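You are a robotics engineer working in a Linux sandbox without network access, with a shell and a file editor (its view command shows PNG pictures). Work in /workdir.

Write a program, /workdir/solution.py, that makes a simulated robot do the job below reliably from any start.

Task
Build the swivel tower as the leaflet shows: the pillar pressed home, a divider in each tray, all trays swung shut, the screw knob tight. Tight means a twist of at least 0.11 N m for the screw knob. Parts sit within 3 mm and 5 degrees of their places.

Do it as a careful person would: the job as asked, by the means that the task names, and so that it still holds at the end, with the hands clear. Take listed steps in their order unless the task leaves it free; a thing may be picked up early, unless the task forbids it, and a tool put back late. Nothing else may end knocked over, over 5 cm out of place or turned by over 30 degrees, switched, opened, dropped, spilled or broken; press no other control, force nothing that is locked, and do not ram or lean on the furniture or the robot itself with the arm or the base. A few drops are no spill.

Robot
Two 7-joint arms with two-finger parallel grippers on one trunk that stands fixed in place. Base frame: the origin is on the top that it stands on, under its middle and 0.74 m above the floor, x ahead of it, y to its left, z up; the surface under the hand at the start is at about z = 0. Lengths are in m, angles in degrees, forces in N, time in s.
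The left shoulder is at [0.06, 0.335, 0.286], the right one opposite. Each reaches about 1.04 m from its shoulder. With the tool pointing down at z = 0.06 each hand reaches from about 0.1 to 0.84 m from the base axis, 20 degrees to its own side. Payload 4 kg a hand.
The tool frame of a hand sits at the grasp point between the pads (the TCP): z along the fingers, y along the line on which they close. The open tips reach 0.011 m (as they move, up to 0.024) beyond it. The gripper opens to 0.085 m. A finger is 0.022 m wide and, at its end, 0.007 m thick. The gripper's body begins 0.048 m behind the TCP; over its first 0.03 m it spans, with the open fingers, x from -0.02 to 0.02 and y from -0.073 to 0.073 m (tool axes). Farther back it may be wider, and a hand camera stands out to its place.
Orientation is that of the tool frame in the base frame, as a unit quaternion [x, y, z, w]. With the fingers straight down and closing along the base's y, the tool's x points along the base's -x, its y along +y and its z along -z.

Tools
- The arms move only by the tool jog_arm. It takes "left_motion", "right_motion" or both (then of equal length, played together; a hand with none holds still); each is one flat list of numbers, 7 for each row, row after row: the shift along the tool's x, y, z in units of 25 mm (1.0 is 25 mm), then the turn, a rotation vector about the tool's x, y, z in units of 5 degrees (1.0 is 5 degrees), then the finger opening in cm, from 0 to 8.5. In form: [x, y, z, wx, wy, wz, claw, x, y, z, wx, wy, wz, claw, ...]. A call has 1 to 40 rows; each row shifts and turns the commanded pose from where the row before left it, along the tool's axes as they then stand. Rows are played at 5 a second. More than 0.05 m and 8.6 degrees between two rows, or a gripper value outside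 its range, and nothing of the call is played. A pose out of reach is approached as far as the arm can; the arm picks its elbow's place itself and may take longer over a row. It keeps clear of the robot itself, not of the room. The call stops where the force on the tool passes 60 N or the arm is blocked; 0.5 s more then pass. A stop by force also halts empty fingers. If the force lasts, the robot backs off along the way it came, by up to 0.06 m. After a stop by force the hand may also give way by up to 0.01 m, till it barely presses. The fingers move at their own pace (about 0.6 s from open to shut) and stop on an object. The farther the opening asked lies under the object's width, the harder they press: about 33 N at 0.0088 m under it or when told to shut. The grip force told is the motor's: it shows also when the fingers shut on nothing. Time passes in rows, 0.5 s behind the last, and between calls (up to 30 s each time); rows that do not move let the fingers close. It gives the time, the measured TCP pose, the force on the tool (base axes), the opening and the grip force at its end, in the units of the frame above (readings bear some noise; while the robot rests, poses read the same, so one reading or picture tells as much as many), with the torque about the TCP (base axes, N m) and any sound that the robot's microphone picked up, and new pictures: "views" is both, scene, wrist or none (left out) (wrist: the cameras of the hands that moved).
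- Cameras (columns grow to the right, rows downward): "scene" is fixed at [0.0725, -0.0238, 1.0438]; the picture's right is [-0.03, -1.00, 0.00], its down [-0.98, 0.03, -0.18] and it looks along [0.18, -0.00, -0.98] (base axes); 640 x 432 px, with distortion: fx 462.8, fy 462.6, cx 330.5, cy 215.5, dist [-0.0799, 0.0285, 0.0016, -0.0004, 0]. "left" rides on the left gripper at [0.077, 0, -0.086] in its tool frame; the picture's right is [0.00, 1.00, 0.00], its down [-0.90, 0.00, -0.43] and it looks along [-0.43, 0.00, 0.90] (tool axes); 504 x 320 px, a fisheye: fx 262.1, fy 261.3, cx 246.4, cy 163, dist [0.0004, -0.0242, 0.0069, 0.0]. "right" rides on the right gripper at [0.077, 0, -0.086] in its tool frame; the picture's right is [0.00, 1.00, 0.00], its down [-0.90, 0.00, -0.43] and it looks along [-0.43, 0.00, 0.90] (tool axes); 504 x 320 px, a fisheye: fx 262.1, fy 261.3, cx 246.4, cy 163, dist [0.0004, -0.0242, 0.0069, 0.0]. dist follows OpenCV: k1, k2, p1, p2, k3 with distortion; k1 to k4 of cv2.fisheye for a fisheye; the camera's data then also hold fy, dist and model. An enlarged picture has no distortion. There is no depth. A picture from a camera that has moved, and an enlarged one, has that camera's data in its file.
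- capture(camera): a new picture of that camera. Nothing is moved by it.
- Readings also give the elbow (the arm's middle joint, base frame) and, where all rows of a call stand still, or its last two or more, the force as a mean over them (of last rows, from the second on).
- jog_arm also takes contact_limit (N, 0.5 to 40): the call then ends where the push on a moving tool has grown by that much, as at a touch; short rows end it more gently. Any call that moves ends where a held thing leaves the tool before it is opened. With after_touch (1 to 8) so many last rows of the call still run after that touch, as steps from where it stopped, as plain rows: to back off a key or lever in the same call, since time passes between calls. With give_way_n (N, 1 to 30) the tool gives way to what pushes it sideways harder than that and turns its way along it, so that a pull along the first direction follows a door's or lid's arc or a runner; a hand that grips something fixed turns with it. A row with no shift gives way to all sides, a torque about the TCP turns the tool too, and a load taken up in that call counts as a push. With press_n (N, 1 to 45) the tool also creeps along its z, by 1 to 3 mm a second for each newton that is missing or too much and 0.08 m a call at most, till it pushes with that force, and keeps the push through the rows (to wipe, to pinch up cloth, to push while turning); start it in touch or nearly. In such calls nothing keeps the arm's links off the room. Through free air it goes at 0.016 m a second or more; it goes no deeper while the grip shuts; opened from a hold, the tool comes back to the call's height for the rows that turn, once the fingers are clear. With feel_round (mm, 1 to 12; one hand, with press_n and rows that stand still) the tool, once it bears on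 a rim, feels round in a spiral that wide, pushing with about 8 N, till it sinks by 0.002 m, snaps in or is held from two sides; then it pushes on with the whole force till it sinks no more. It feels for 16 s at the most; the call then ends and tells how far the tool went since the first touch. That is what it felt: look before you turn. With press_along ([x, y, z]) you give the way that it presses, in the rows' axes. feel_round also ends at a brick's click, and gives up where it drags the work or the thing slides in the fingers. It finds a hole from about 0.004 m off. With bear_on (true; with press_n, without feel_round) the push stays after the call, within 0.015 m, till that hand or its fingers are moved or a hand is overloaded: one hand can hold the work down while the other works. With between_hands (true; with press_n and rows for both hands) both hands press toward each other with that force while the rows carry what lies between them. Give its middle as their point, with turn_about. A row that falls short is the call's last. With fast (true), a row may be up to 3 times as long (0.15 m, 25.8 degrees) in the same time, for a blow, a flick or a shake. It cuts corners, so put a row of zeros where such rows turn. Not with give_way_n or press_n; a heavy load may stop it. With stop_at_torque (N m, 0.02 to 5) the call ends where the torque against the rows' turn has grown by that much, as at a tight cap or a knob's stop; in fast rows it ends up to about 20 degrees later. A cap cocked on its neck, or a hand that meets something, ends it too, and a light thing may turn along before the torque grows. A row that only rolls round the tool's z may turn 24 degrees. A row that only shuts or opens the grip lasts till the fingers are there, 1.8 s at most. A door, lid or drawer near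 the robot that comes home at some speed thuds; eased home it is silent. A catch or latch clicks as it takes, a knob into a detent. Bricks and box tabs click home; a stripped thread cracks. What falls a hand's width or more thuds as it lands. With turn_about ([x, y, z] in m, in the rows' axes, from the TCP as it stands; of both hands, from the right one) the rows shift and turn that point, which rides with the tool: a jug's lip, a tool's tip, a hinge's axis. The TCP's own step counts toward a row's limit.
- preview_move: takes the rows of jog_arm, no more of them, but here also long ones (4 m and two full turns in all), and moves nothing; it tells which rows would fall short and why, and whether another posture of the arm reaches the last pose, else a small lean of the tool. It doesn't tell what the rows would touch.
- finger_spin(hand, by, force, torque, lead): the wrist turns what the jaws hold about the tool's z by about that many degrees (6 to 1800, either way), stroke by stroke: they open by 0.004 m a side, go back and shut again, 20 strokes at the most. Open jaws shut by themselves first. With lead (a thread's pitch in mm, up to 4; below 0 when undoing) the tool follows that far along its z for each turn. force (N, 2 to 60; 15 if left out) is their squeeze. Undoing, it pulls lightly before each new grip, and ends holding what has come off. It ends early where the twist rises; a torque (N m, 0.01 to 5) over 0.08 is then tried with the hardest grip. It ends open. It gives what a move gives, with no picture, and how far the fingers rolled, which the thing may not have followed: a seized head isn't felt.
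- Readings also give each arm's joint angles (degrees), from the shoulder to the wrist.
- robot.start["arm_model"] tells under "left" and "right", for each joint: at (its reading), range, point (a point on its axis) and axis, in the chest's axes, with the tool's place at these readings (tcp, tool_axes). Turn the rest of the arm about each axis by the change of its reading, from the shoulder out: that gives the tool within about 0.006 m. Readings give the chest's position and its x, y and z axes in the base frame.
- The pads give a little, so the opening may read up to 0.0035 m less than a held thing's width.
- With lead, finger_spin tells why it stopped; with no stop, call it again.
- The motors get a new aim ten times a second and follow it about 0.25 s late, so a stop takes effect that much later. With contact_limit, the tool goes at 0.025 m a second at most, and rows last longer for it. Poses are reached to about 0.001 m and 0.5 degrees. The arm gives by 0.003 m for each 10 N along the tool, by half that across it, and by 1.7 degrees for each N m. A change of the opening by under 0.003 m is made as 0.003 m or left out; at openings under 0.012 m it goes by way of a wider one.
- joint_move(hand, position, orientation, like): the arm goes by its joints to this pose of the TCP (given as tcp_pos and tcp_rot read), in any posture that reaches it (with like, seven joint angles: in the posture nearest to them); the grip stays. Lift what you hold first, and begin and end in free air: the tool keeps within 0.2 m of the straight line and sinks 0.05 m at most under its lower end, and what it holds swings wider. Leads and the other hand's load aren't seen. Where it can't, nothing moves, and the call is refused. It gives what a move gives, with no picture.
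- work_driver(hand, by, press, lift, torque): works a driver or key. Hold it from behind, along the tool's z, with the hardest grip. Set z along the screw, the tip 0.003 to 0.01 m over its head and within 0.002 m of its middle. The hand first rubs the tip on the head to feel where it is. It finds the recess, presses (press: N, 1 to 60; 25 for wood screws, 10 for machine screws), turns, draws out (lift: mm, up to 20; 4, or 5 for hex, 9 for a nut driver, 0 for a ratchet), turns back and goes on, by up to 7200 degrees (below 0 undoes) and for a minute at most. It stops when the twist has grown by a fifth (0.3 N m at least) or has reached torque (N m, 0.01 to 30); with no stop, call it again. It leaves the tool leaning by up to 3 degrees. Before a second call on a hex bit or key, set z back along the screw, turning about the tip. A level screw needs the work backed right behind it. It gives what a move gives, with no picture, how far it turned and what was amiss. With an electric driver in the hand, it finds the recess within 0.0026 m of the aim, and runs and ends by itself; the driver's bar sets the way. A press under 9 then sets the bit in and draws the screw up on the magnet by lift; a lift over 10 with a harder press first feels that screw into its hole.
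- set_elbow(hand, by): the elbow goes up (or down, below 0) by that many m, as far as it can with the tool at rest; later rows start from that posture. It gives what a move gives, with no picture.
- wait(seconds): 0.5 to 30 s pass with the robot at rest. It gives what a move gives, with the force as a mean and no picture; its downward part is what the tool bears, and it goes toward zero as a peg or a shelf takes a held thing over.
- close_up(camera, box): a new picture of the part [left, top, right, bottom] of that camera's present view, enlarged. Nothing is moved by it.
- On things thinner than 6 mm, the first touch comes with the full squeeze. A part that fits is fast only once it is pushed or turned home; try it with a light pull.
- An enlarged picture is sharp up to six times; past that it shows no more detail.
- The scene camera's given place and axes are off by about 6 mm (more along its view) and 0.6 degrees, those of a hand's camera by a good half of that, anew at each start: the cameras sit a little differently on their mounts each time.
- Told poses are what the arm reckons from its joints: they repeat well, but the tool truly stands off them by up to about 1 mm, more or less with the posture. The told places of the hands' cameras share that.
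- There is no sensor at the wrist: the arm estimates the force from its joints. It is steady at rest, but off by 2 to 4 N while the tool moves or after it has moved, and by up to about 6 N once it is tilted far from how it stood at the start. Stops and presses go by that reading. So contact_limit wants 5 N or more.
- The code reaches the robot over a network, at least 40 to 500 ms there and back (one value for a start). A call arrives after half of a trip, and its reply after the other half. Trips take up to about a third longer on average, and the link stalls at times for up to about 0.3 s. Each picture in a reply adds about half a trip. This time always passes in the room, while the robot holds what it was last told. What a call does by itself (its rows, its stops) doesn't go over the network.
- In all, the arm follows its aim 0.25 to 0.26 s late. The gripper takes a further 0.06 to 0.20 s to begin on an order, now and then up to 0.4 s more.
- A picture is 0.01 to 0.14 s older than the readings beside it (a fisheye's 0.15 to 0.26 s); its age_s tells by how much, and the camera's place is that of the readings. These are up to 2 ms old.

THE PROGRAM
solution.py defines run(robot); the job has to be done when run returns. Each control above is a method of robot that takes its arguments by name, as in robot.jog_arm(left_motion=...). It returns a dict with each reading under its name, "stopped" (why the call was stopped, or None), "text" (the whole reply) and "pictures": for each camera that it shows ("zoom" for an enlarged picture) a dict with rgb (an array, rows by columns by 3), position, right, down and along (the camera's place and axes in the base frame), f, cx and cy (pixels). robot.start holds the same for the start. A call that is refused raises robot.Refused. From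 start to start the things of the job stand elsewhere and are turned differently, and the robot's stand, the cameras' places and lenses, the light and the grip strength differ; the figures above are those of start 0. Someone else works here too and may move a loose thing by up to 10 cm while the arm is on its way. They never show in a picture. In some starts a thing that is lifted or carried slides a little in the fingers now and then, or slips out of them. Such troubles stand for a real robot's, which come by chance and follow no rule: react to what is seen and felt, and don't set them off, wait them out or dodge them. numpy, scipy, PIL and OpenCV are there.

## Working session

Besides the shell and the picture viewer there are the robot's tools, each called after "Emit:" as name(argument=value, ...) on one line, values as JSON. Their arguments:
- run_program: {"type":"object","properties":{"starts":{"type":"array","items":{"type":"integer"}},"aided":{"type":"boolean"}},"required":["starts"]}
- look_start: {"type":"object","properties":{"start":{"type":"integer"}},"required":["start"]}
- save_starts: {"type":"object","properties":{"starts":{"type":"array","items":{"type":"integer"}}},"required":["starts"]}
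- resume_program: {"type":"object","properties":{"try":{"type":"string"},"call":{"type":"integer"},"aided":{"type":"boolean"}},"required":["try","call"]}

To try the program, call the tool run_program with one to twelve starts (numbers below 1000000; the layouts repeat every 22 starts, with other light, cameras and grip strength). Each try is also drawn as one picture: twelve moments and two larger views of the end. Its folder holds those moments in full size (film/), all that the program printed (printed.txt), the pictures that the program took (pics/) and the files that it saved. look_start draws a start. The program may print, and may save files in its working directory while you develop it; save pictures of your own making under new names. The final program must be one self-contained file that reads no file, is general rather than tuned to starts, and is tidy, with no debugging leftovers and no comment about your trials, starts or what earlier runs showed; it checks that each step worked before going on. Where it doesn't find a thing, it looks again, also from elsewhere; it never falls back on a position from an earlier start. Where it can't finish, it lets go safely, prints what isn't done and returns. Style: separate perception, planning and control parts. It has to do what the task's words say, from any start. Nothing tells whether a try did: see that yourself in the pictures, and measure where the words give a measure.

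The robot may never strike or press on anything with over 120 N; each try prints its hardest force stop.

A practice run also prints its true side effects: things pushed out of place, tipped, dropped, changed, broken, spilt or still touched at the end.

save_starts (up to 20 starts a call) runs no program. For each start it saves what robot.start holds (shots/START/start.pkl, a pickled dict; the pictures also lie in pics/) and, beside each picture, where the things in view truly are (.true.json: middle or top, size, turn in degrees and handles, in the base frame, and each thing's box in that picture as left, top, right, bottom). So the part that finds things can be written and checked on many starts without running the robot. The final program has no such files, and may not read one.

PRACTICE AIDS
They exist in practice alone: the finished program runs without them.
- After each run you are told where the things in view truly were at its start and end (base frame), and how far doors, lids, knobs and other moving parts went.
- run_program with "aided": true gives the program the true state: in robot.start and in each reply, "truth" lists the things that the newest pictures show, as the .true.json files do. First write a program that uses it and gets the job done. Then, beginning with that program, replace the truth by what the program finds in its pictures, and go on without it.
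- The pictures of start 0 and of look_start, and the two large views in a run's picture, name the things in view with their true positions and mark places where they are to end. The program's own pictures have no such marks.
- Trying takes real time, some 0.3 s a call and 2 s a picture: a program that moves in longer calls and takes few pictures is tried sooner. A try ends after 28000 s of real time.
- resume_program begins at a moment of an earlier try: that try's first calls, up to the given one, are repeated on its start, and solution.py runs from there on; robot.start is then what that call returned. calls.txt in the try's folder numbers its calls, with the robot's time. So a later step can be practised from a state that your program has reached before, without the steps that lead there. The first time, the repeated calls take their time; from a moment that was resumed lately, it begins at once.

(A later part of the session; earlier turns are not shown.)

```bash
cd /workdir; cat src/60_job*
```

```text
# ======================================================================================
# The job
# ======================================================================================

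@dataclass
class Hold:
    """A part in a hand."""
    arm: Arm
    shape: Shape
    grip: Grip          # as it was planned
    tool: np.ndarray    # the tool's pose in the part's frame, as last measured
    failures: int = 0

    @property
    def body(self):
        return Body(self.shape, self.arm.pose @ inv(self.tool))


class Job:
    """Works through the leaflet, looking before and checking after each step."""
    ATTEMPTS = 10
    CARRY = STUD_TOP + 25 * MM    # above this height a part is clear of the tower
    SETTLE = 4.5 * MM             # fingers may meet what a part lies on this far above their goal
    THREAD_ANGLE = 360 * (THREAD_START - THREAD_END) / THREAD_PITCH
    DITHER = ((0, 0), (0, 0), (0, 0), (1, 0), (-1, 0), (0, 1), (0, -1))    # mm, fit after fit

    def __init__(self, robot):
        self.robot, self.steps = robot, leaflet()
        self.arms = {side: Arm(robot, side) for side in ("left", "right")}
        self.planner = Planner({side: arm.chain for side, arm in self.arms.items()})
        self.scene, self.hold, self.working = Scene(), None, None
        self.step, self.dither, self.chosen = self.steps[0], None, None
        self.troubles = (Trouble, robot.Refused, np.linalg.LinAlgError, cv2.error)
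        self.last_seen, self.pressed, self.screwed = {}, False, 0.0

    def run(self):
        try:
            self.survey()
            for step in self.steps:
                self.persist(step, self.add)
            self.persist(self.steps[-1], self.tighten)
            print("The tower is built.")
        except Exception as error:    # whatever it is, the hands must let go safely
            missing = [step.name for step in self.steps if step.name not in self.scene.built]
            print(f"Stopped: {error!r}. Not done: {', '.join([*missing, 'tightening'])}.")
        self.withdraw()

    def persist(self, step, action):
        """Tries an action until it works, backing off after each failure."""
        self.step, self.dither = step, itertools.cycle(self.DITHER)
        self.planner.shunned, self.planner.blamed = [], []
        for _ in range(self.ATTEMPTS):
            try:
                return action(step)
            except self.troubles as trouble:
                print(f"{step.name}: {trouble}")
                self.planner.blamed.append(self.chosen)
            with contextlib.suppress(*self.troubles):
                self.back_off(step)
        raise Defeat(f"the {step.name} would not go into its place")

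    def add(self, step):
        """Adds a part to the tower."""
        if self.hold and (self.hold.failures > 1 or self.hold.grip not in step.kind.grips):
            self.put_away(step)
        if not self.hold:
            self.fetch(step)
        if self.hold:
            self.fit(step, self.align(step) @ spot_at(*next(self.dither), 0))
            if not self.look_at_seat(step):
                raise Trouble("it is not seen in its place")
        if step.name not in self.scene.built:
            raise Trouble("it does not sit right")

    # Finding things -------------------------------------------------------------------

    def survey(self):
        """Looks over the bench with both hands, and learns how their cameras sit."""
        arms = list(self.arms.values())
        views = [arm.view(arm.lens) for arm in arms]
        paths, way = {}, {arm: np.copysign(1, arm.chain.roll(arm.pose)) for arm in arms}
        for arm in arms:
            out = np.array([0.31, arm.pose[1, 3]]) - arm.chain.shoulder[:2]
            out[0] = max(out[0], np.sqrt(max(0.3 ** 2 - out[1] ** 2, 0)))
            spot = arm.chain.upright([*arm.chain.shoulder[:2] + out, 0.37], 120 * way[arm])
            paths[arm] = glide(arm.aim, spot)
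        for _ in range(3):
            follow_together(self.robot, paths)
            views += [arm.glance() for arm in arms]
            paths = {arm: [arm.aim @ turn_z(-way[arm] * angle) for angle in range(20, 121, 20)]
                     for arm in arms}
        for arm in arms:
            pictures = [view.picture for view in views if view.mount is arm.mount]
            calibrate_on_pads(pictures, arm.eye, arm.mount, arm.gap)
        sides = [view.pose[1, 3] for view in views]
        region, mounts = [(-0.06, min(sides) - 0.25), (0.72, max(sides) + 0.35)], [a.mount for a in arms]
        refine(Finder(views, region).rims(), views, (6, 6, 0, 0, 0, 0), mounts=mounts,
               doubts=(3, 2, 1.2, 0.7, 0.4))
        finder, scene = Finder(views, region), self.scene
        middle = shift(0.35, np.mean(sides))
        found = {name: finder.find(name) or self.look_for(name, middle)
                 for name in ("foot", "pillar", "rack")}
        scene.foot, stand = found["foot"].pose, found["pillar"].pose
        scene.fixed["stand"] = Body(STAND, stand)
        scene.loose["pillar"] = Body(PILLAR, stand @ shift(z=STAND_TOP))
        scene.set_rack(found["rack"], [s.name for s in self.steps if s.kind is DIVIDER_KIND])
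        self.planner.set_bench(scene.bench(), finder.board(scene.bench() @ BOARD_AT))
        for step in self.steps:
            self.last_seen[step.name] = middle
            body = step.name not in scene.loose and finder.find(step.name)
            if body:
                scene.loose[step.name] = body

    def recognise(self, name, views, near, reach):
        """A thing that some views show within `reach` of a place, or None."""
        solids = self.scene.solids(name) if name != "foot" else self.scene.on_table()
        region = [near[:2, 3] - reach - 0.07, near[:2, 3] + reach + 0.07]
        finder = Finder(views, region, solids + self.load())
        if name == "foot" and self.scene.foot is not None:
            return finder.foot(self.scene.tower().shape)
        return finder.find(name)

    def look_round(self, spot, points=None):
        """Views from above a place with the hand rolled three ways; of some points, close ones."""
        point = self.planner.vantage(spot)
        arms = [self.hold.arm] if self.hold else self.arms.values()
        arm = min(arms, key=lambda arm: arm.chain.strain(arm.chain.upright(point, 0))
                  + 0.5 * (arm is not self.working))
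        way, views = np.copysign(1, arm.chain.roll(arm.pose)), []
        for roll in (110, 0, -110):
            route = self.route(arm, arm.chain.upright(point, way * roll))
            if route:
                self.take(arm, route)
                views.append(arm.glance() if points is None else arm.close_up(points, 20))
        return views

    def look_for(self, name, near):
        """Looks for the foot, the stand or the rack."""
        for spot in lookouts(near, 0.25)[:12]:
            views = self.look_round(spot)
            body = views and self.recognise(name, views, spot, 0.22)
            if body:
                return body
        raise Defeat(f"the {name} is nowhere to be seen")

    def search(self, step):
        """Finds a part however it lies, starting where it was last seen."""
        name, shape, scene = step.name, step.kind.shape, self.scene

        def strays(spot, points, reach, *poses):
            views = self.look_round(spot, points)
            if len(views) < 2:
                return []
            return scene.strays(name, shape, views, self.planner.bench, spot, reach, poses)

        if (self.working and apart(self.working.pose, scene.seat(step)) < 0.06
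                and apart(self.last_seen[name], scene.seat(step)) < 0.015
                and self.look_at_seat(step)):
            return
        for spot in lookouts(self.last_seen[name], 0.16)[:40]:
            for guess in strays(spot, place(spot, arc(125, 20)[:, :3]), 0.12):
                for body in strays(guess.pose @ shape.middle(), guess.skin(), 0.08, guess.pose):
                    return self.note(step, body)
        raise Defeat(f"the {name} is nowhere to be seen")

    def note(self, step, body):
        """Notes a part as built if it sits in its place, and else as loose."""
        scene = self.scene
        offs = (inv(scene.foot @ step.seat @ turn_z(angle)) @ body.pose for angle in step.kind.turns)
        off = min(offs, key=lambda off: abs(yaw_of(off)))
        if (self.pressed and norm(off[:3, 3]) < step.kind.leeway and tilt_of(off) < 3.5
                and abs(yaw_of(off)) < 8):
            angle = yaw_of(off) if step.kind is TRAY_KIND else 0
            scene.built[step.name] = Body(body.shape, swung(angle) @ step.seat)
            scene.loose.pop(step.name, None)
        else:
            scene.loose[step.name] = body
            if has_fallen(body.pose) and apart(body.pose, scene.foot) > 0.14:
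                scene.pass_over(step.name)    # there will be more room round it later

    def look_again(self, arm, step):
        """Finds a part anew from just above it; tells whether it is about where it was."""
        name, before = step.name, self.scene.loose.pop(step.name)
        self.last_seen[name] = before.pose
        body, solids = Body(before.shape, before.pose), self.scene.solids()
        view = arm.close_up(before.skin(), 25)
        if (step.kind is DIVIDER_KIND and tilt_of(body.pose) < 45
                and fit_divider(body, view, solids, (4, 9, 0, 0, 0, 2.4)) > 0.25):
            there = True
            count_crests([body], [view])
        elif has_fallen(before.pose) or step.kind is DIVIDER_KIND:
            body.pose = before.pose
            there = has_fallen(before.pose) and fit_fallen(name, body, view, solids)
        elif step.kind.turns == ANY_TURN:
            there = fit_on_table(body, [view], solids, 7, 0) > 0.5
        else:
            there = fit_turnable(body, [view], solids) > 0.6
        if not there:
            movable = step.kind in (TRAY_KIND, LID_KIND, KNOB_KIND) and not has_fallen(before.pose)
            body = movable and self.recognise(name, [arm.glance()], before.pose, 0.11)
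        if body:
            self.scene.loose[name] = body
        return there and norm(rotation_vector(inv(before.pose) @ body.pose)) < np.radians(8)

    # Getting about --------------------------------------------------------------------

    def load(self):
        """The solids of the part that is held."""
        return self.hold.body.solids() if self.hold else []

    def postures(self):
        return {side: (arm.joints, arm.aim) for side, arm in self.arms.items()}

    def obstacles(self, arm):
        """The things on the table, and the other hand if that holds a part."""
        if self.hold and self.hold.arm is not arm:
            return self.scene.solids() + self.load() + hand_at(self.hold.arm.pose, self.hold.arm.gap)
        return self.scene.solids()

    def route(self, arm, pose, dip=0.0):
        hold = self.hold
        load = place(inv(hold.tool), hold.shape.skin()) if hold and hold.arm is arm else ()
        return self.planner.route(arm.side, arm.joints, arm.aim, pose, self.obstacles(arm), load, dip)

    def take(self, arm, route):
        self.make_room(arm, route.balls, 0.02)
        self.working = arm
        arm.take(route)

    def travel(self, arm, *poses, dip=0.0):
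        """Goes to the first of some poses to which there is a free way."""
        route = next(filter(None, (self.route(arm, pose, dip) for pose in poses)), None)
        if route is None:
            raise Trouble(f"the {arm.side} arm has no free way")
        self.take(arm, route)

    def make_room(self, arm, balls, margin):
        """Moves the other arm away if it is idle and near the room that this one needs."""
        other = self.arms[opposite(arm.side)]
        if ball_gap(balls, other.balls()) < margin:
            idle = not (self.hold and self.hold.arm is other)
            route = idle and self.planner.parking(other.side, other.joints, other.aim,
                                                  self.obstacles(other), balls, arm.balls())
            if route:
                other.take(route)
            elif ball_gap(balls, other.balls()) < 0:
                raise Trouble(f"the {other.side} arm cannot get out of the way")

    def watch(self, arm, pose, body):
        """Goes to the pose near a given one from which the camera sees the most of a body."""
        load = [solid.moved(inv(arm.pose)) for solid in self.load()]
        site = Site(pose, self.scene.solids(), 0)

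        def loss(spot):
            camera = arm.camera(spot)
            eye = place(inv(body.pose), camera.pose[:3, 3])
            points = place(body.pose, body.shape.samples(eye)[:, :3])
            seen = camera.visible(points, body.solids() + [solid.moved(spot) for solid in load])
            return (apart(spot, pose) - seen.mean()
                    + 0.05 * min(self.planner.effort(arm.side, site, spot, arm.gap), 20))

        back, aside = (unit(pose[:3, k] * [-1, -1, 0]) for k in (0, 1))
        spots = sorted((shift(*x * back + y * aside) @ pose
                        for x in (0, 0.035, 0.07) for y in (0, 0.04, -0.04)), key=loss)
        self.travel(arm, *spots[:3], pose)

    # Fetching a part ------------------------------------------------------------------

    def seat_site(self, step):
        return Site(self.scene.seat(step), self.scene.solids(step.name), step.lift)

    def plan(self, step):
        """How to take a part, and whether it can go straight to its seat in that grip."""
        kind, planner, arms, seat = step.kind, self.planner, self.postures(), self.seat_site(step)
        pose = self.scene.loose[step.name].pose
        source = Site(shift(z=self.SETTLE * has_fallen(pose)) @ pose, seat.things, planner.HOVER)
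        fitting = [] if kind is KNOB_KIND and has_fallen(pose) else kind.grips
        direct = planner.transfer(kind, source, seat, arms, planner.picks(source, arms, fitting))
        if direct and (direct.cost < 4 or kind in (PILLAR_KIND, DIVIDER_KIND)):
            return direct, True
        picks = planner.picks(source, arms, kind.grips + kind.spare)
        cost, first = planner.relay(kind, source, planner.stops(kind, seat.things, seat, arms), arms,
                                    [pick for pick in picks if pick.grip.lean < 60])
        if direct and direct.cost < cost + 1:
            return direct, True
        first = first or planner.transfer(kind, source, None, arms, picks)
        if first is None:
            if not self.scene.pass_over(step.name):
                del self.scene.loose[step.name]
                self.last_seen[step.name] = pose
            raise Trouble("no hand can get at it")
        return first, False

    def fetch(self, step):
        """Takes a part in a grip that suits its seat, unless it turns out to sit there."""
        for _ in range(6):
            if step.name not in self.scene.loose:
                self.search(step)
            if step.name in self.scene.built:
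                return
< truncated lines 303-381 >
...       self.travel(taker, way.target @ way.grip.pose @ back)
        self.update_hold(step)
        try:
            self.hold = self.close_on(taker, hold.body, way.grip, -taker.aim[:3, 2])
        finally:
            idle, grip = (taker, way.grip) if self.hold is hold else (giver, hold.grip)
            idle.set_jaws(grip.opening)
            idle.move(idle.aim @ back, 0.02)
        self.check_hold()
        self.make_room(taker, taker.balls(), 0.12)

    def set_down(self, step, poses):
        """Puts the held part down at the first of some poses to which there is a free way."""
        hold, arm = self.hold, self.hold.arm
        self.travel(arm, *(shift(z=0.03) @ pose @ hold.tool for pose in poses), dip=0.03)
        pose = shift(z=-0.03) @ arm.aim @ inv(hold.tool)
        arm.reach(shift(z=-MM) @ pose @ hold.tool, 4 * MM)
        self.release(step)
        self.scene.loose[step.name] = tidied(Body(hold.shape, pose))

    def release(self, step):
        hold = self.hold
        self.last_seen[step.name], self.hold = hold.body.pose, None
        hold.arm.set_jaws(hold.grip.width + 9 * MM)
        hold.arm.rise(0.03, 0.01)

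    # Fitting a part -------------------------------------------------------------------

    def over_seat(self, step):
        """The tool's pose with the held part on its seat, turned as is easiest."""
        arm, site = self.hold.arm, self.seat_site(step)
        poses = [site.pose @ turn_z(angle) @ self.hold.tool for angle in step.kind.turns]
        roll, weight = (-75, 1 / 60) if step.kind is KNOB_KIND else (arm.chain.roll(arm.aim), 1 / 600)
        efforts = [self.planner.effort(arm.side, site, pose, self.hold.grip.opening)
                   + weight * abs(arm.chain.roll(pose) - roll) for pose in poses]
        if min(efforts) == np.inf:
            self.put_away(step)
            raise Trouble("its place is out of reach with this grip")
        return poses[int(np.argmin(efforts))]

    def sight_tower(self, step):
        """Brings the held part above the tower and finds the tower there; gives the view."""
        arm, scene = self.hold.arm, self.scene
        for _ in range(3):
            high = shift(z=self.CARRY - step.seat[2, 3]) @ self.over_seat(step)
            self.watch(arm, high, scene.tower())
            self.check_hold()
            view, noted = arm.glance(), scene.foot
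            view.cover += self.load()
            scene.track(view)
            if scene.refit([view], [], (0, 0, 0.05)) > 0.42:
                return view
            scene.foot = noted
            moved = self.recognise("foot", [view], noted, 0.11) or self.look_for("foot", noted)
            scene.foot = levelled(moved.pose)
        raise Trouble("the tower is not plainly seen")

    def has_tipped(self, step):
        """Whether the held part has been tipped in the fingers by what it met."""
        pose = self.measure_hold(step)[0]
        return pose is None or tilt_of(self.hold.tool @ inv(self.hold.arm.pose) @ pose) > 3

    def align(self, step):
        """Measures the held part against the tower; gives the tool's pose that seats it."""
        hold, arm, scene = self.hold, self.hold.arm, self.scene
        overview = self.sight_tower(step)
        seat = self.over_seat(step)
        spin = inv(scene.seat(step)) @ seat @ inv(hold.tool)
        self.travel(arm, shift(z=step.lift + 3 * MM) @ seat, dip=step.lift + 3 * MM)
        pose, view = self.measure_hold(step, place(scene.seat(step), (0, 0, step.lift - 0.015)))
        if pose is None:
            raise Trouble("it is not plainly seen in the hand")
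        hold.tool = inv(pose) @ arm.pose
        view.cover += self.load()
        scene.refit([overview, view], [], (*step.seat[:2, 3], step.entry))
        return scene.seat(step) @ spin @ hold.tool

    def fit(self, step, seat):
        """Brings the held part to its seat; `seat` is the tool's pose there."""
        {PILLAR_KIND: self.press_pillar, TRAY_KIND: self.thread_tray, LID_KIND: self.lower_lid,
         DIVIDER_KIND: self.slot_divider, KNOB_KIND: self.start_knob}[step.kind](step, seat)

    @staticmethod
    def poise(arm, pose):
        """Holds the tool as exactly as can be at a pose in free air."""
        arm.move(pose)
        if norm(arm.aim[:3, 3] - pose[:3, 3]) > 0.3 * MM:
            arm.move(pose)

    def short_of(self, seat):
        """How far the tool stands above a pose."""
        return self.hold.arm.pose[2, 3] - seat[2, 3]

    def press_pillar(self, step, seat):
        arm = self.hold.arm
        self.poise(arm, shift(z=step.lift - 3 * MM) @ seat)
        arm.heard = ""
        arm.reach(shift(z=-MM) @ seat, 3 * MM)
        if self.short_of(seat) > 6 * MM:
            arm.press(20, 1, feel_round=4)
        for force in (26, 36):
            if "snap" not in arm.heard and self.short_of(seat) < 6 * MM:
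                arm.press(force, 2.4)
        if "snap" not in arm.heard and self.short_of(seat) > 0:
            raise Trouble("it did not snap home")
        self.pressed = True
        self.release(step)

    def thread_tray(self, step, seat):
        """Lowers a tray down the rod, a little open, and swings it shut."""
        arm, frame = self.hold.arm, seat @ inv(self.hold.tool)

        def at(angle, height):
            return frame @ swung(angle, height) @ self.hold.tool

        self.poise(arm, at(5, step.lift - 3 * MM))
        caught = arm.reach(at(5, ROD_SHOULDER - 13 * MM - step.seat[2, 3]), 3 * MM)
        if caught or self.has_tipped(step):
            raise Trouble("its sleeve caught on the rod")
        if arm.reach(at(5, MM)) and self.short_of(seat) > 3 * MM:
            raise Trouble("it stuck on the rod")
        arm.feel([at(angle, MM) for angle in (4, 3, 2, 1, 0)])
        self.release(step)

    def slot_divider(self, step, seat):
        """Puts a divider in with one end first, and swings its tray shut by it."""
        arm, site = self.hold.arm, self.seat_site(step)
        held = inv(site.pose) @ seat

        def at(x, z, tilt=0):
            return site.pose @ spot_at(x, 0, z) @ turn_y(tilt) @ held

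        end = min((-1, 1), key=lambda end: 0.4 * end
                  + self.planner.crowding(at(0, 21, 4 * end), arm.gap, site.things))
        self.poise(arm, at(-1.8 * end, 27, 4 * end))
        way = [(-1.8, 24, 4), (-1.8, 21, 4), (-1.8, 21, 4), (0.9, 21, 4), (0.9, 21, 4),
               (0.9, 19.5, 2), (0.6, 17, 0), *((0, z, 0) for z in (14, 11, 8, 5, 2.5, 0.5))]
        touched = arm.feel([at(x * end, z, tilt * end) for x, z, tilt in way])
        opened = self.find_grooves(site, held) if touched else 0
        if self.has_tipped(step):
            raise Trouble("it met something above its place")
        shut = self.scene.foot @ swung(-0.4) @ step.seat @ spot_at(-0.7 - 0.9 * opened, 0, 0.5)
        arm.reach(shut @ held, MM)
        self.release(step)

    def find_grooves(self, site, held):
        """Tries a divider that stopped in its tray a little turned and aside, till it sinks.

        Gives the angle by which the tray has proved to be farther open than was thought.
        """
        arm, seat = self.hold.arm, site.pose @ held
        if self.short_of(seat) < 16 * MM:
            arm.reach(shift(z=0.5 * MM) @ seat, 2.5 * MM)
        tries, yaw = [(0, 2), (0, -2), (1.2, 0), (-1.2, 0), (0, 3.6)], 0
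        while self.short_of(seat) > 3 * MM:
            if not tries or self.short_of(seat) > 16 * MM:
                raise Trouble("it met something above its place")
            y, yaw = tries.pop(0)
            arm.feel([site.pose @ spot_at(0, y, z) @ turn_z(yaw) @ held
                      for z in (16, 16, 14, 12, 9, 6, 3, 0.5, 0.5)])
        return max(yaw, 0)

    def lower_lid(self, step, seat):
        arm = self.hold.arm
        self.poise(arm, shift(z=step.lift - 3 * MM) @ seat)
        touched = arm.reach(shift(z=-0.5 * MM) @ seat, 2.5 * MM)
        if (touched and self.short_of(seat) > 3 * MM) or self.has_tipped(step):
            raise Trouble("it met something above its place")
        self.release(step)

    def start_knob(self, step, seat):
        """Sets the knob on its thread and gives it a first turn."""
        arm = self.hold.arm
        self.poise(arm, shift(z=step.lift - 3 * MM) @ seat)
        arm.reach(shift(z=-2 * MM) @ seat, 2 * MM)
        if self.short_of(seat) > 1.6 * MM:
            arm.press(8, 1, feel_round=3)
        if self.short_of(seat) > 1.6 * MM:
            raise Trouble("it did not go onto its thread")
        angle = self.roll_range(arm)[1] - arm.chain.roll(arm.pose)
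        self.screwed += angle
        try:
            arm.twist(levelled(arm.pose @ inv(self.hold.tool)), angle, 6)
        finally:
            self.release(step)

    def look_at_seat(self, step):
        """Looks for a part at its seat from the hand above it; tells whether it shows there."""
        arm, scene = self.working, self.scene
        left = yaw_of(inv(scene.seat(step)) @ self.last_seen[step.name])
        spin = turn_z(min(step.kind.turns, key=lambda angle: abs(wrap(angle - left))))
        high = raised(shift(z=0.02) @ arm.aim, self.CARRY + 0.02)
        for roll in (0, 60, -60):
            body = Body(step.kind.shape, scene.seat(step) @ spin)
            if step.name in scene.built or (roll and not self.route(arm, high @ turn_z(roll))):
                continue
            self.watch(arm, high @ turn_z(roll), body)
            view = arm.close_up(np.vstack([body.skin(), scene.tower().skin()]))
            scene.track(view, body.solids(), (0, -8) if step.kind is KNOB_KIND else (0,))
            scene.refit([view], body.solids(), step.seat[:3, 3])
            body.pose, solids = scene.seat(step) @ spin, scene.tower().solids()
            if step.kind is DIVIDER_KIND:
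                there = fit_divider(body, view, solids, (2, 3, 4, 0, 0, 4.8)) > 0.25
            else:
                there = fit_in_tower(body, [view], solids) > 0.45
            if there:
                self.note(step, body)
        return step.name in scene.built or step.name in scene.loose

    # Tightening the knob --------------------------------------------------------------

    def roll_range(self, arm):
        """How far the tool can roll each way over the knob; makes room for that."""
        *ends, balls = self.planner.roll_range(arm.side, arm.joints, arm.aim, TURNING_GRIP.opening,
                                               self.scene.solids("knob"))
        self.make_room(arm, balls, 0.02)
        return ends

    def over_knob(self, arm, axis, roll, height=0.0):
        """The tool's pose round the knob, as far as that has been screwed down."""
        level = max(THREAD_START - THREAD_PITCH * self.screwed / 360, THREAD_END)
        return arm.chain.upright((axis @ shift(z=level + height) @ TURNING_GRIP.pose)[:3, 3], roll)

    def tighten(self, step):
        """Screws the knob down until the tower gives way, or the fingers slip in two grips.

        The hand keeps turning round one axis, so that its strokes do not walk the tower along.
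        """
        if step.name not in self.scene.built:
            self.add(step)
        arm, axis, firm = self.working, levelled(self.scene.foot @ ROD), 0
        arm.claw = TURNING_GRIP.opening
        self.travel(arm, *(self.over_knob(arm, axis, roll, 0.03) for roll in (0, -60, 60)), dip=0.03)
        arm.move(self.over_knob(arm, axis, arm.chain.roll(arm.aim), 6 * MM))
        first, last = self.roll_range(arm)
        while firm < 1:
            if self.screwed > 1.6 * self.THREAD_ANGLE or last - first < 40:
                raise Trouble("it does not get tight")
            if apart(axis, self.scene.foot @ ROD) > 3.5 * MM:
                axis = levelled(self.scene.foot @ ROD)
            arm.roll_to(first)
            self.poise(arm, self.over_knob(arm, axis, first))
            arm.set_jaws(0)
            if arm.gap < 12 * MM:
                del self.scene.built[step.name]
                self.screwed = 0.0
            if not arm.holds(TURNING_GRIP):
                raise Trouble(f"the fingers closed to {arm.gap / MM:.1f} mm")
            sign = self.stroke(arm, last)
            firm = sign and firm + sign
            arm.set_jaws(TURNING_GRIP.width + 12 * MM)
            arm.rise(9 * MM)

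    def stroke(self, arm, last):
        """Turns the knob up to a roll, by small steps near the thread's end.

        The hand presses down with half of what the pads can bear, so that neither the tower nor
        the fingers give way before the twist is well over what is asked for.  Gives 1 if the
        tower turned all the same, and a half if in a small step the fingers slipped and sank or
        the wrist felt a hard twist, which may have other causes than a tight knob.
        """
        scene, force = self.scene, float(np.clip(0.37 * arm.squeeze, 7, 12))
        arm.press(force, 1.2)
        while (room := last - arm.chain.roll(arm.pose)) > 12:
            to_go = self.THREAD_ANGLE - 50 - self.screwed
            angle, start, noted = min(room, max(to_go, 14)), arm.pose, scene.foot
            stopped = arm.twist(levelled(start), angle, force)
            self.screwed += arm.chain.roll(arm.pose) - arm.chain.roll(start)
            scene.track(arm.glance(), turns=range(0, -33, -8))
            print(f"stroke {angle:.0f} {self.screwed:.0f} F {force:.0f} sunk {(start[2, 3] - arm.pose[2, 3])/MM:.1f} tower {yaw_of(inv(noted) @ scene.foot):.1f} {stopped}")
            if yaw_of(inv(noted) @ scene.foot) < -3 - angle / 20:
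                return 1
            if stopped or start[2, 3] - arm.pose[2, 3] > (1.4 + angle / 120) * MM:
                return 0.5 * (to_go < 14)
        return 0

    # When something goes wrong --------------------------------------------------------

    def back_off(self, step):
        """Lifts the working hand clear, with the part if it still has it."""
        hold = self.hold
        arm = hold.arm if hold else self.working
        if arm is None:
            return
        arm.play([arm.aim] * 2)
        if hold and arm.gap > 0.4 * hold.grip.width:
            hold.failures += 1
            height = self.CARRY - hold.body.pose[2, 3]
        else:
            if hold:
                self.last_seen[step.name], self.hold = hold.body.pose, None
            arm.set_jaws(max(arm.claw, arm.gap + 12 * MM if arm.claw == 0 else 0))
            height = min(0.05, self.CARRY + 0.05 - arm.pose[2, 3])
        if height > 0:
            arm.reach(shift(z=min(height, 0.03)) @ arm.aim)
            arm.rise(max(height - 0.03, 0))

    def withdraw(self):
        """Puts down what is held and takes the hands clear."""
        try:
            if self.hold:
                self.put_away(self.step, passes=0)
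            for arm in self.arms.values():
                if arm.aim[2, 3] < 0.26:
                    arm.move(raised(arm.aim, 0.26))
        except self.troubles as trouble:
            print(f"While withdrawing: {trouble}")


def run(robot):
    Job(robot).run()
```

```bash
cd /workdir; cat src/50_control*; grep -n '\[\|SHORT\|Stopped\|Traceback' /tmp/fuzz1.txt | grep -v 'MOVE[a-z]*\[[-0-9., ]*\]' | head; echo; sed 's/MOVE\([a-z]*\)\[[-0-9., ]*\]/MV\1/g' /tmp/fuzz1.txt | grep '\[\|SHORT\|Stopped\|Traceback\|Not done'
```

```text
# ======================================================================================
# Control
# ======================================================================================

class Arm:
    """One arm with its gripper and its camera."""
    WIDE, TOUCH, HARDEST_TWIST = 85 * MM, 7, 0.4

    def __init__(self, robot, side):
        self.robot, self.side = robot, side
        start = robot.start
        chest = shift(*start["chest position"])
        chest[:3, :3] = np.array(start["chest axes"]).T
        self.chain, self.heard = Chain(start["arm_model"][side], chest), ""
        self.read(start)
        self.aim, self.claw = self.pose, self.WIDE
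        self.lens, self.mount = start["pictures"][side], Mount()
        self.eye = inv(self.pose) @ told_pose(self.lens)

    def read(self, reply):
        side = self.side
        self.pose = shift(*reply[f"{side}_tcp_pos"])
        self.pose[:3, :3] = Rotation.from_quat(reply[f"{side}_tcp_rot"]).as_matrix()
        self.joints, self.gap = np.radians(reply[f"{side}_joint angles"]), reply[f"{side}_finger_gap"]
        self.elbow, self.squeeze = np.array(reply[f"{side}_elbow"]), reply[f"{side}_grasp_force"]
        self.heard += str(reply.get("heard", ""))
        return reply

    def balls(self):
        return self.chain.balls([self.pose], self.elbow[None])

    def rows(self, poses):
        """The flat list of rows that leads from the present aim through some poses."""
        steps = np.array([step_between(a, b) for a, b in zip([self.aim, *poses], poses)])
        return np.c_[steps[:, :3] / 0.025, np.degrees(steps[:, 3:]) / 5,
                     np.full(len(poses), self.claw * 100)].ravel().tolist()

    def note(self, reply, aim):
        """Takes in the reply to rows that led to `aim`; tells why they fell short, if they did."""
        self.read(reply)
        short = reply["stopped"] or ("out of reach" if "out of reach" in reply["text"] else None)
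        self.aim = self.pose if short else aim
        return short

    def play(self, poses, **options):
        """Plays rows through some poses; gives the last reply and why they fell short, if so."""
        for first in range(0, len(poses), 40):
            part = poses[first:first + 40]
            reply = self.robot.jog_arm(**{f"{self.side}_motion": self.rows(part)}, **options)
            short = self.note(reply, part[-1])
            if short:
                break
        return reply, short

    def trim(self):
        """In free air the tool rests within a step of its aim, which keeps the aim known."""
        off = np.clip(self.aim[:3, 3] - self.pose[:3, 3], -0.65 * MM, 0.65 * MM)
        twist = np.clip(rotation_vector(self.aim @ inv(self.pose)), -0.005, 0.005)
        self.aim = turn(twist) @ self.pose
        self.aim[:3, 3] = self.pose[:3, 3] + off

    def follow(self, poses):
        """Goes through free air and comes to rest."""
        short = self.play([*poses, poses[-1]])[1]
        if short:
            raise Trouble(f"the {self.side} arm fell short: {short}")
        self.trim()

    def take(self, route):
        for way, joints in route.legs:
            if joints is None:
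                self.follow(way)
            else:
                self.swing(way, joints)

    def swing(self, pose, joints):
        """Goes to a pose by the joints."""
        try:
            reply = self.robot.joint_move(
                hand=self.side, position=pose[:3, 3].tolist(), like=np.degrees(joints).tolist(),
                orientation=Rotation.from_matrix(pose[:3, :3]).as_quat().tolist())
        except self.robot.Refused:
            self.chain.refused.append(joints)
            raise
        short = self.note(reply, pose)
        if short:
            raise Trouble(f"the {self.side} arm fell short: {short}")
        self.trim()
        self.move(pose)

    def move(self, pose, step=0.048):
        self.follow(glide(self.aim, pose, step))

    def rise(self, height, step=0.02):
        self.move(shift(z=height) @ self.aim, step)

    def feel(self, poses):
        """Goes through poses as far as the way is free; tells whether it touched something."""
        short = self.play(poses, contact_limit=self.TOUCH)[1]
        if short and "force" not in short:
            raise Trouble(f"the {self.side} arm fell short: {short}")
        return bool(short)

    def reach(self, pose, step=5 * MM):
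        return self.feel(glide(self.aim, pose, step, 2))

    def press(self, force, seconds, **options):
        """Pushes straight down with a force."""
        along = (-self.pose[2, :3]).tolist()
        self.play([self.aim] * round(5 * seconds), press_n=force, press_along=along, **options)
        self.aim = self.pose

    def set_jaws(self, opening):
        self.claw = opening
        self.play([self.aim])

    def holds(self, grip):
        return self.claw == 0 and abs(self.gap - grip.width) < max(0.15 * grip.width, 2.2 * MM)

    def twist(self, axis, angle, force):
        """Presses down and turns clockwise round an upright axis; tells if the torque stopped it."""
        angles = np.linspace(0, angle, int(np.ceil(angle / 8)) + 1)
        poses = [axis @ turn_z(-angle) @ inv(axis) @ self.aim for angle in (0, *angles)]
        short = self.play(poses, press_n=force, stop_at_torque=self.HARDEST_TWIST)[1]
        self.aim = self.pose
        if short and "torque" not in short:
            raise Trouble(f"the {self.side} arm fell short: {short}")
        return bool(short)

    def roll_to(self, roll):
        """Rolls the tool on the spot, the way that the last joint allows."""
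        angle = roll - self.chain.roll(self.aim)
        shares = np.linspace(0, 1, int(abs(angle) / 20) + 2)[1:]
        self.follow([self.aim @ turn_z(share * angle) for share in shares])

    def camera(self, pose):
        """The hand's camera as it would stand with the tool at a pose."""
        return Camera(self.lens, pose @ self.eye, self.mount, hand_at(pose, self.gap))

    def view(self, picture):
        return View(picture, self.mount, hand_at(self.pose, self.gap))

    def glance(self):
        return self.view(self.robot.capture(camera=self.side)["pictures"][self.side])

    def close_up(self, points, margin=12):
        """An enlarged view of some points."""
        camera = self.camera(self.pose)
        pixels = np.clip(camera.project(points)[0], 0, camera.size)
        middle = (pixels.min(0) + pixels.max(0)) / 2
        half = np.maximum(np.ptp(pixels, axis=0) / 2 + margin, 42)
        corners = np.clip([middle - half, middle + half], 0, camera.size).astype(int)
        reply = self.robot.close_up(camera=self.side, box=corners.ravel().tolist())
        return self.view(reply["pictures"]["zoom"])


def follow_together(robot, paths):
    """Plays a path for each of both arms at the same time and brings them to rest."""
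    count = max(len(poses) for poses in paths.values()) + 1
    paths = {arm: poses + poses[-1:] * (count - len(poses)) for arm, poses in paths.items()}
    for first in range(0, count, 40):
        parts = {arm: poses[first:first + 40] for arm, poses in paths.items()}
        reply = robot.jog_arm(**{f"{arm.side}_motion": arm.rows(part) for arm, part in parts.items()})
        if any([arm.note(reply, part[-1]) for arm, part in parts.items()]):
            return
    for arm in paths:
        arm.trim()

1007 7 piL0 blL1 dL3 ~ [d blue tray: its place is out of reach with this grip] dR1 grR0 dL3 yeL0 dL3 orR0 dR1 reL0 MVre reL0 ~ dR0 liR0 knL0 | T397 c55 sw118 e4 g63
1008 8 piL0 blL2 ~ [blue tray: its place is out of reach with this grip] blL0 dL1 ~ grR1 ~ dL1 ~ yeR1 ~ dL1 orR0 dR1 reR0 dR0 liL0 ~ knR2> MVkn knR0 | T393 c69 sw72 e2 g65
1011 11 piR0 blR1 ~ dR5 grL1> grR1 ~ [green tray: its place is out of reach with this grip] grR1 dR5 yeR0 dR5 orL3 dR1 reL1 dR1 ~ liL1 MVli liL1 knR0 | T385 c46 sw80 e1 g21
1013 13 piL0 blL3 dL3 grL1 MVgr grL0 ~ dL3 yeL3 dL3 ~ [d yellow tray: its place is out of reach with this grip] dL1 orL0 dL1 reL0 dL0 liL1 knL0 | T355 c12 sw81 e3 g122
1014 14 piR0 MVfo blL1 dL3 grL3 dL3 yeL0 dR3 ~ [d yellow tray: its place is out of reach with this grip] dR1 orR0 dR1 reL0 dR0 liL0 knL1> knL0 | T403 c44 sw77 e3 g72
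1017 17 piL0 MVfo ~ [pillar: its place is out of reach with this grip] piR1 blR2 ~ dR2 ~ grL2 dR2 yeR0 dR2 ~ orL2 dR1 reL0 ~ dR0 liL0 knR0 | T344 c33 sw57 e0 g43
1033 13 piL0 blL3 MVbl blL4 dL3 grL1 ~ dL3 yeL3 dL3 ~ [d yellow tray: its place is out of reach with this grip] dL1 orL0 ~ dL1 reL1 dL0 liL1 knL0 | T339 c17 sw76 e1 g140
1053 13 piL0 ~ blL3 dL4 ~ [d blue tray: its place is out of reach with this grip] dL1 grL1 dL3 yeL3 MVye yeL2 dL3 orL0 dL1 reL1 dL0 ~ liL1 knL0 | T338 c12 sw72 e1 g139
```

```bash
cd /workdir; sed -n 300,384p src/60_job*; cat dev/tr.py dev/lg.py; ls runs | tail -15
```

```text
                self.search(step)
            if step.name in self.scene.built:
                return
            transfer, direct = self.plan(step)
            arm, grip, self.chosen = self.arms[transfer.side], transfer.grip, transfer.side
            self.make_room(arm, transfer.balls, 0.09)
            arm.claw = grip.opening
            low = self.scene.loose[step.name].pose @ grip.pose
            self.travel(arm, shift(z=self.planner.HOVER) @ low, dip=self.planner.HOVER)
            if self.look_again(arm, step):
                self.pick_up(arm, step, grip)
                if direct:
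                    return
                self.put_away(step)
        raise Trouble("it keeps getting away")

    def close_on(self, arm, body, grip, way):
        """Closes a hand on a part, coming in against a direction; gives the hold."""
        goal = body.pose @ grip.pose
        arm.move(shift(*0.022 * way) @ goal)
        if arm.reach(goal) and norm((arm.pose - goal)[:3, 3]) > self.SETTLE:
            self.planner.shunned.append(goal)
            raise Trouble("the fingers met something on their way")
        arm.set_jaws(0)
        if not arm.holds(grip):
            self.planner.shunned.append(goal)
            raise Trouble(f"the fingers closed to {arm.gap / MM:.1f} mm")
        return Hold(arm, body.shape, grip, inv(body.pose) @ arm.aim)

    def pick_up(self, arm, step, grip):
        body = self.scene.loose[step.name]
        self.hold = self.close_on(arm, body, grip, way_out(body.pose @ grip.pose))
        del self.scene.loose[step.name]
        on_tower = apart(body.pose, self.scene.foot) < 0.06
        arm.reach(shift(z=max(0.016, on_tower * (step.entry - body.pose[2, 3]))) @ arm.aim)
        arm.rise(0.03)
        self.check_hold()

    def check_hold(self):
        if not self.hold.arm.holds(self.hold.grip):
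            raise Trouble("it is not held as it should be")

    def measure_hold(self, step, *points):
        """Looks closely at the held part; gives its pose, or None, and the view."""
        hold = self.hold
        shape = hold.shape if hold.grip in step.kind.grips else LOOKS[hold.shape].shape
        pivot = hold.tool @ shift(z=finger_reach(hold.grip.width) - 5 * MM)
        body = Body(shape, hold.body.pose, pivot)
        view = hold.arm.close_up(np.vstack([body.skin(), *points]))
        return body.pose if fit_in_hand(body, view) else None, view

    def update_hold(self, step):
        """Notes how the held part sits in the fingers now, if that shows; gives that grip."""
        hold, pose = self.hold, self.measure_hold(step)[0]
        if pose is not None:
            hold.tool = inv(pose) @ hold.arm.pose
        return replace(hold.grip, pose=hold.tool)

    def put_away(self, step, passes=3):
        """Stands the held part on the table, if need be after passing it from hand to hand.

        Where that cannot be done, the part is laid down as it is.
        """
        kind, planner, things = step.kind, self.planner, self.scene.solids()
        stops = planner.stops(kind, things, self.seat_site(step), self.postures())
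        while True:
            side, grip = self.hold.arm.side, self.update_hold(step)
            poses = planner.landings(kind, side, grip, stops)[:10]
            way = (not poses and passes > 0 and self.hold.failures < 3
                   and planner.handover(kind, side, grip, stops, self.postures(), things))
            if not way:
                return self.set_down(step, poses + planner.layings(kind, side, grip, things))
            self.hand_over(step, way)
            passes -= 1

    def hand_over(self, step, way):
        """Passes the held part to the other hand."""
        hold, giver, taker = self.hold, self.hold.arm, self.arms[way.side]
        back = shift(z=-self.planner.STANDOFF)
        self.travel(giver, way.target @ hold.tool)
        taker.claw = way.grip.opening
        self.travel(taker, way.target @ way.grip.pose @ back)
        self.update_hold(step)
        try:
            self.hold = self.close_on(taker, hold.body, way.grip, -taker.aim[:3, 2])
"""tr.py RUN [upto]: replays a run and traces the job's main steps"""
from replay import *; import replay as R
run=sys.argv[1]; upto=int(sys.argv[2]) if len(sys.argv)>2 else None; frm=int(sys.argv[3]) if len(sys.argv)>3 else 0
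mod=R.module; st={}
def module(path):
    m=mod(path)
    def P(p): return f"({p[0,3]*1000:.0f},{p[1,3]*1000:.0f},{p[2,3]*1000:.0f}) y{m.yaw_of(p):.0f} t{m.tilt_of(p):.0f}"
    def wrap(cls,name,show):
        f=getattr(cls,name)
        def g(s,*a,**k):
            if cls is m.Job: st['job']=s
            r=f(s,*a,**k); n=st['job'].robot.n
            if n>=frm: print(f'[{n}] {name}',show(s,r,*a))
            return r
        setattr(cls,name,g)
    wrap(m.Job,'survey',lambda s,r:[P(s.scene.foot),*[f'{k[-12:]} {P(b.pose)}' for k,b in {**s.scene.fixed,**s.scene.loose}.items()]])
    wrap(m.Job,'plan',lambda s,r,step:f"{step.name} {r[0].side} direct {r[1]} cost {r[0].cost:.1f} lean {r[0].grip.lean:.0f}")
    wrap(m.Job,'look_again',lambda s,r,arm,step:f"{r} {step.name in s.scene.loose and P(s.scene.loose[step.name].pose)}")
    wrap(m.Job,'note',lambda s,r,step,b:f"{step.name} {P(b.pose)} built {step.name in s.scene.built}")
    wrap(m.Job,'set_down',lambda s,r,step,p:P(s.scene.loose[step.name].pose))
    wrap(m.Job,'hand_over',lambda s,r,step,w:w.side)
    wrap(m.Scene,'strays',lambda s,r,name,shape,views,*a:f"{P(a[-3])} {a[-2]} {[P(b.pose) for b in r]}")
    return m
R.module=module
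m,job,robot,ev=replay(run,upto,hooks=())
"""lg.py RUN a b: the calls in short"""
from replay import *
L=load(f'/workdir/runs/{sys.argv[1]}/log.pkl'); np.set_printoptions(precision=1,suppress=True,linewidth=200)
from scipy.spatial.transform import Rotation as Ro
for n in range(int(sys.argv[2]),int(sys.argv[3])+1):
    name,kw,r=L[n]
    if isinstance(r,str): print(n,name,'REFUSED',r); continue
    sides=[s for s in('left','right') if f'{s}_motion' in kw or kw.get('hand')==s]
    s=f"{n} {r.get('clock',0):.1f} {name} "+' '.join(f"{k}={v if not isinstance(v,list) else len(v)//7}" for k,v in kw.items() if k not in('position','like','orientation','press_along','box'))
    for a in sides:
        z=Ro.from_quat(r[f'{a}_tcp_rot']).as_matrix()
        s+=f" -> {np.array(r[f'{a}_tcp_pos'])*1000} gap {r[f'{a}_finger_gap']*1000:.1f} F {np.array(r[f'{a}_wrist_force'])}"
        if len(sys.argv)>4: s+=f" el {np.array(r[f'{a}_elbow'])*1000} q {np.round(r[f'{a}_joint angles'])} z {z[:,2]}"
    print(s,(r.get('stopped') or '')[:70],r.get('heard') or '')
029_start54
029_start55
030_start44
031_start56
031_start58
031_start59
031_start61
031_start66
031_start67
031_start68
031_start69
031_start70
031_start71
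031_start72
031_start73
```

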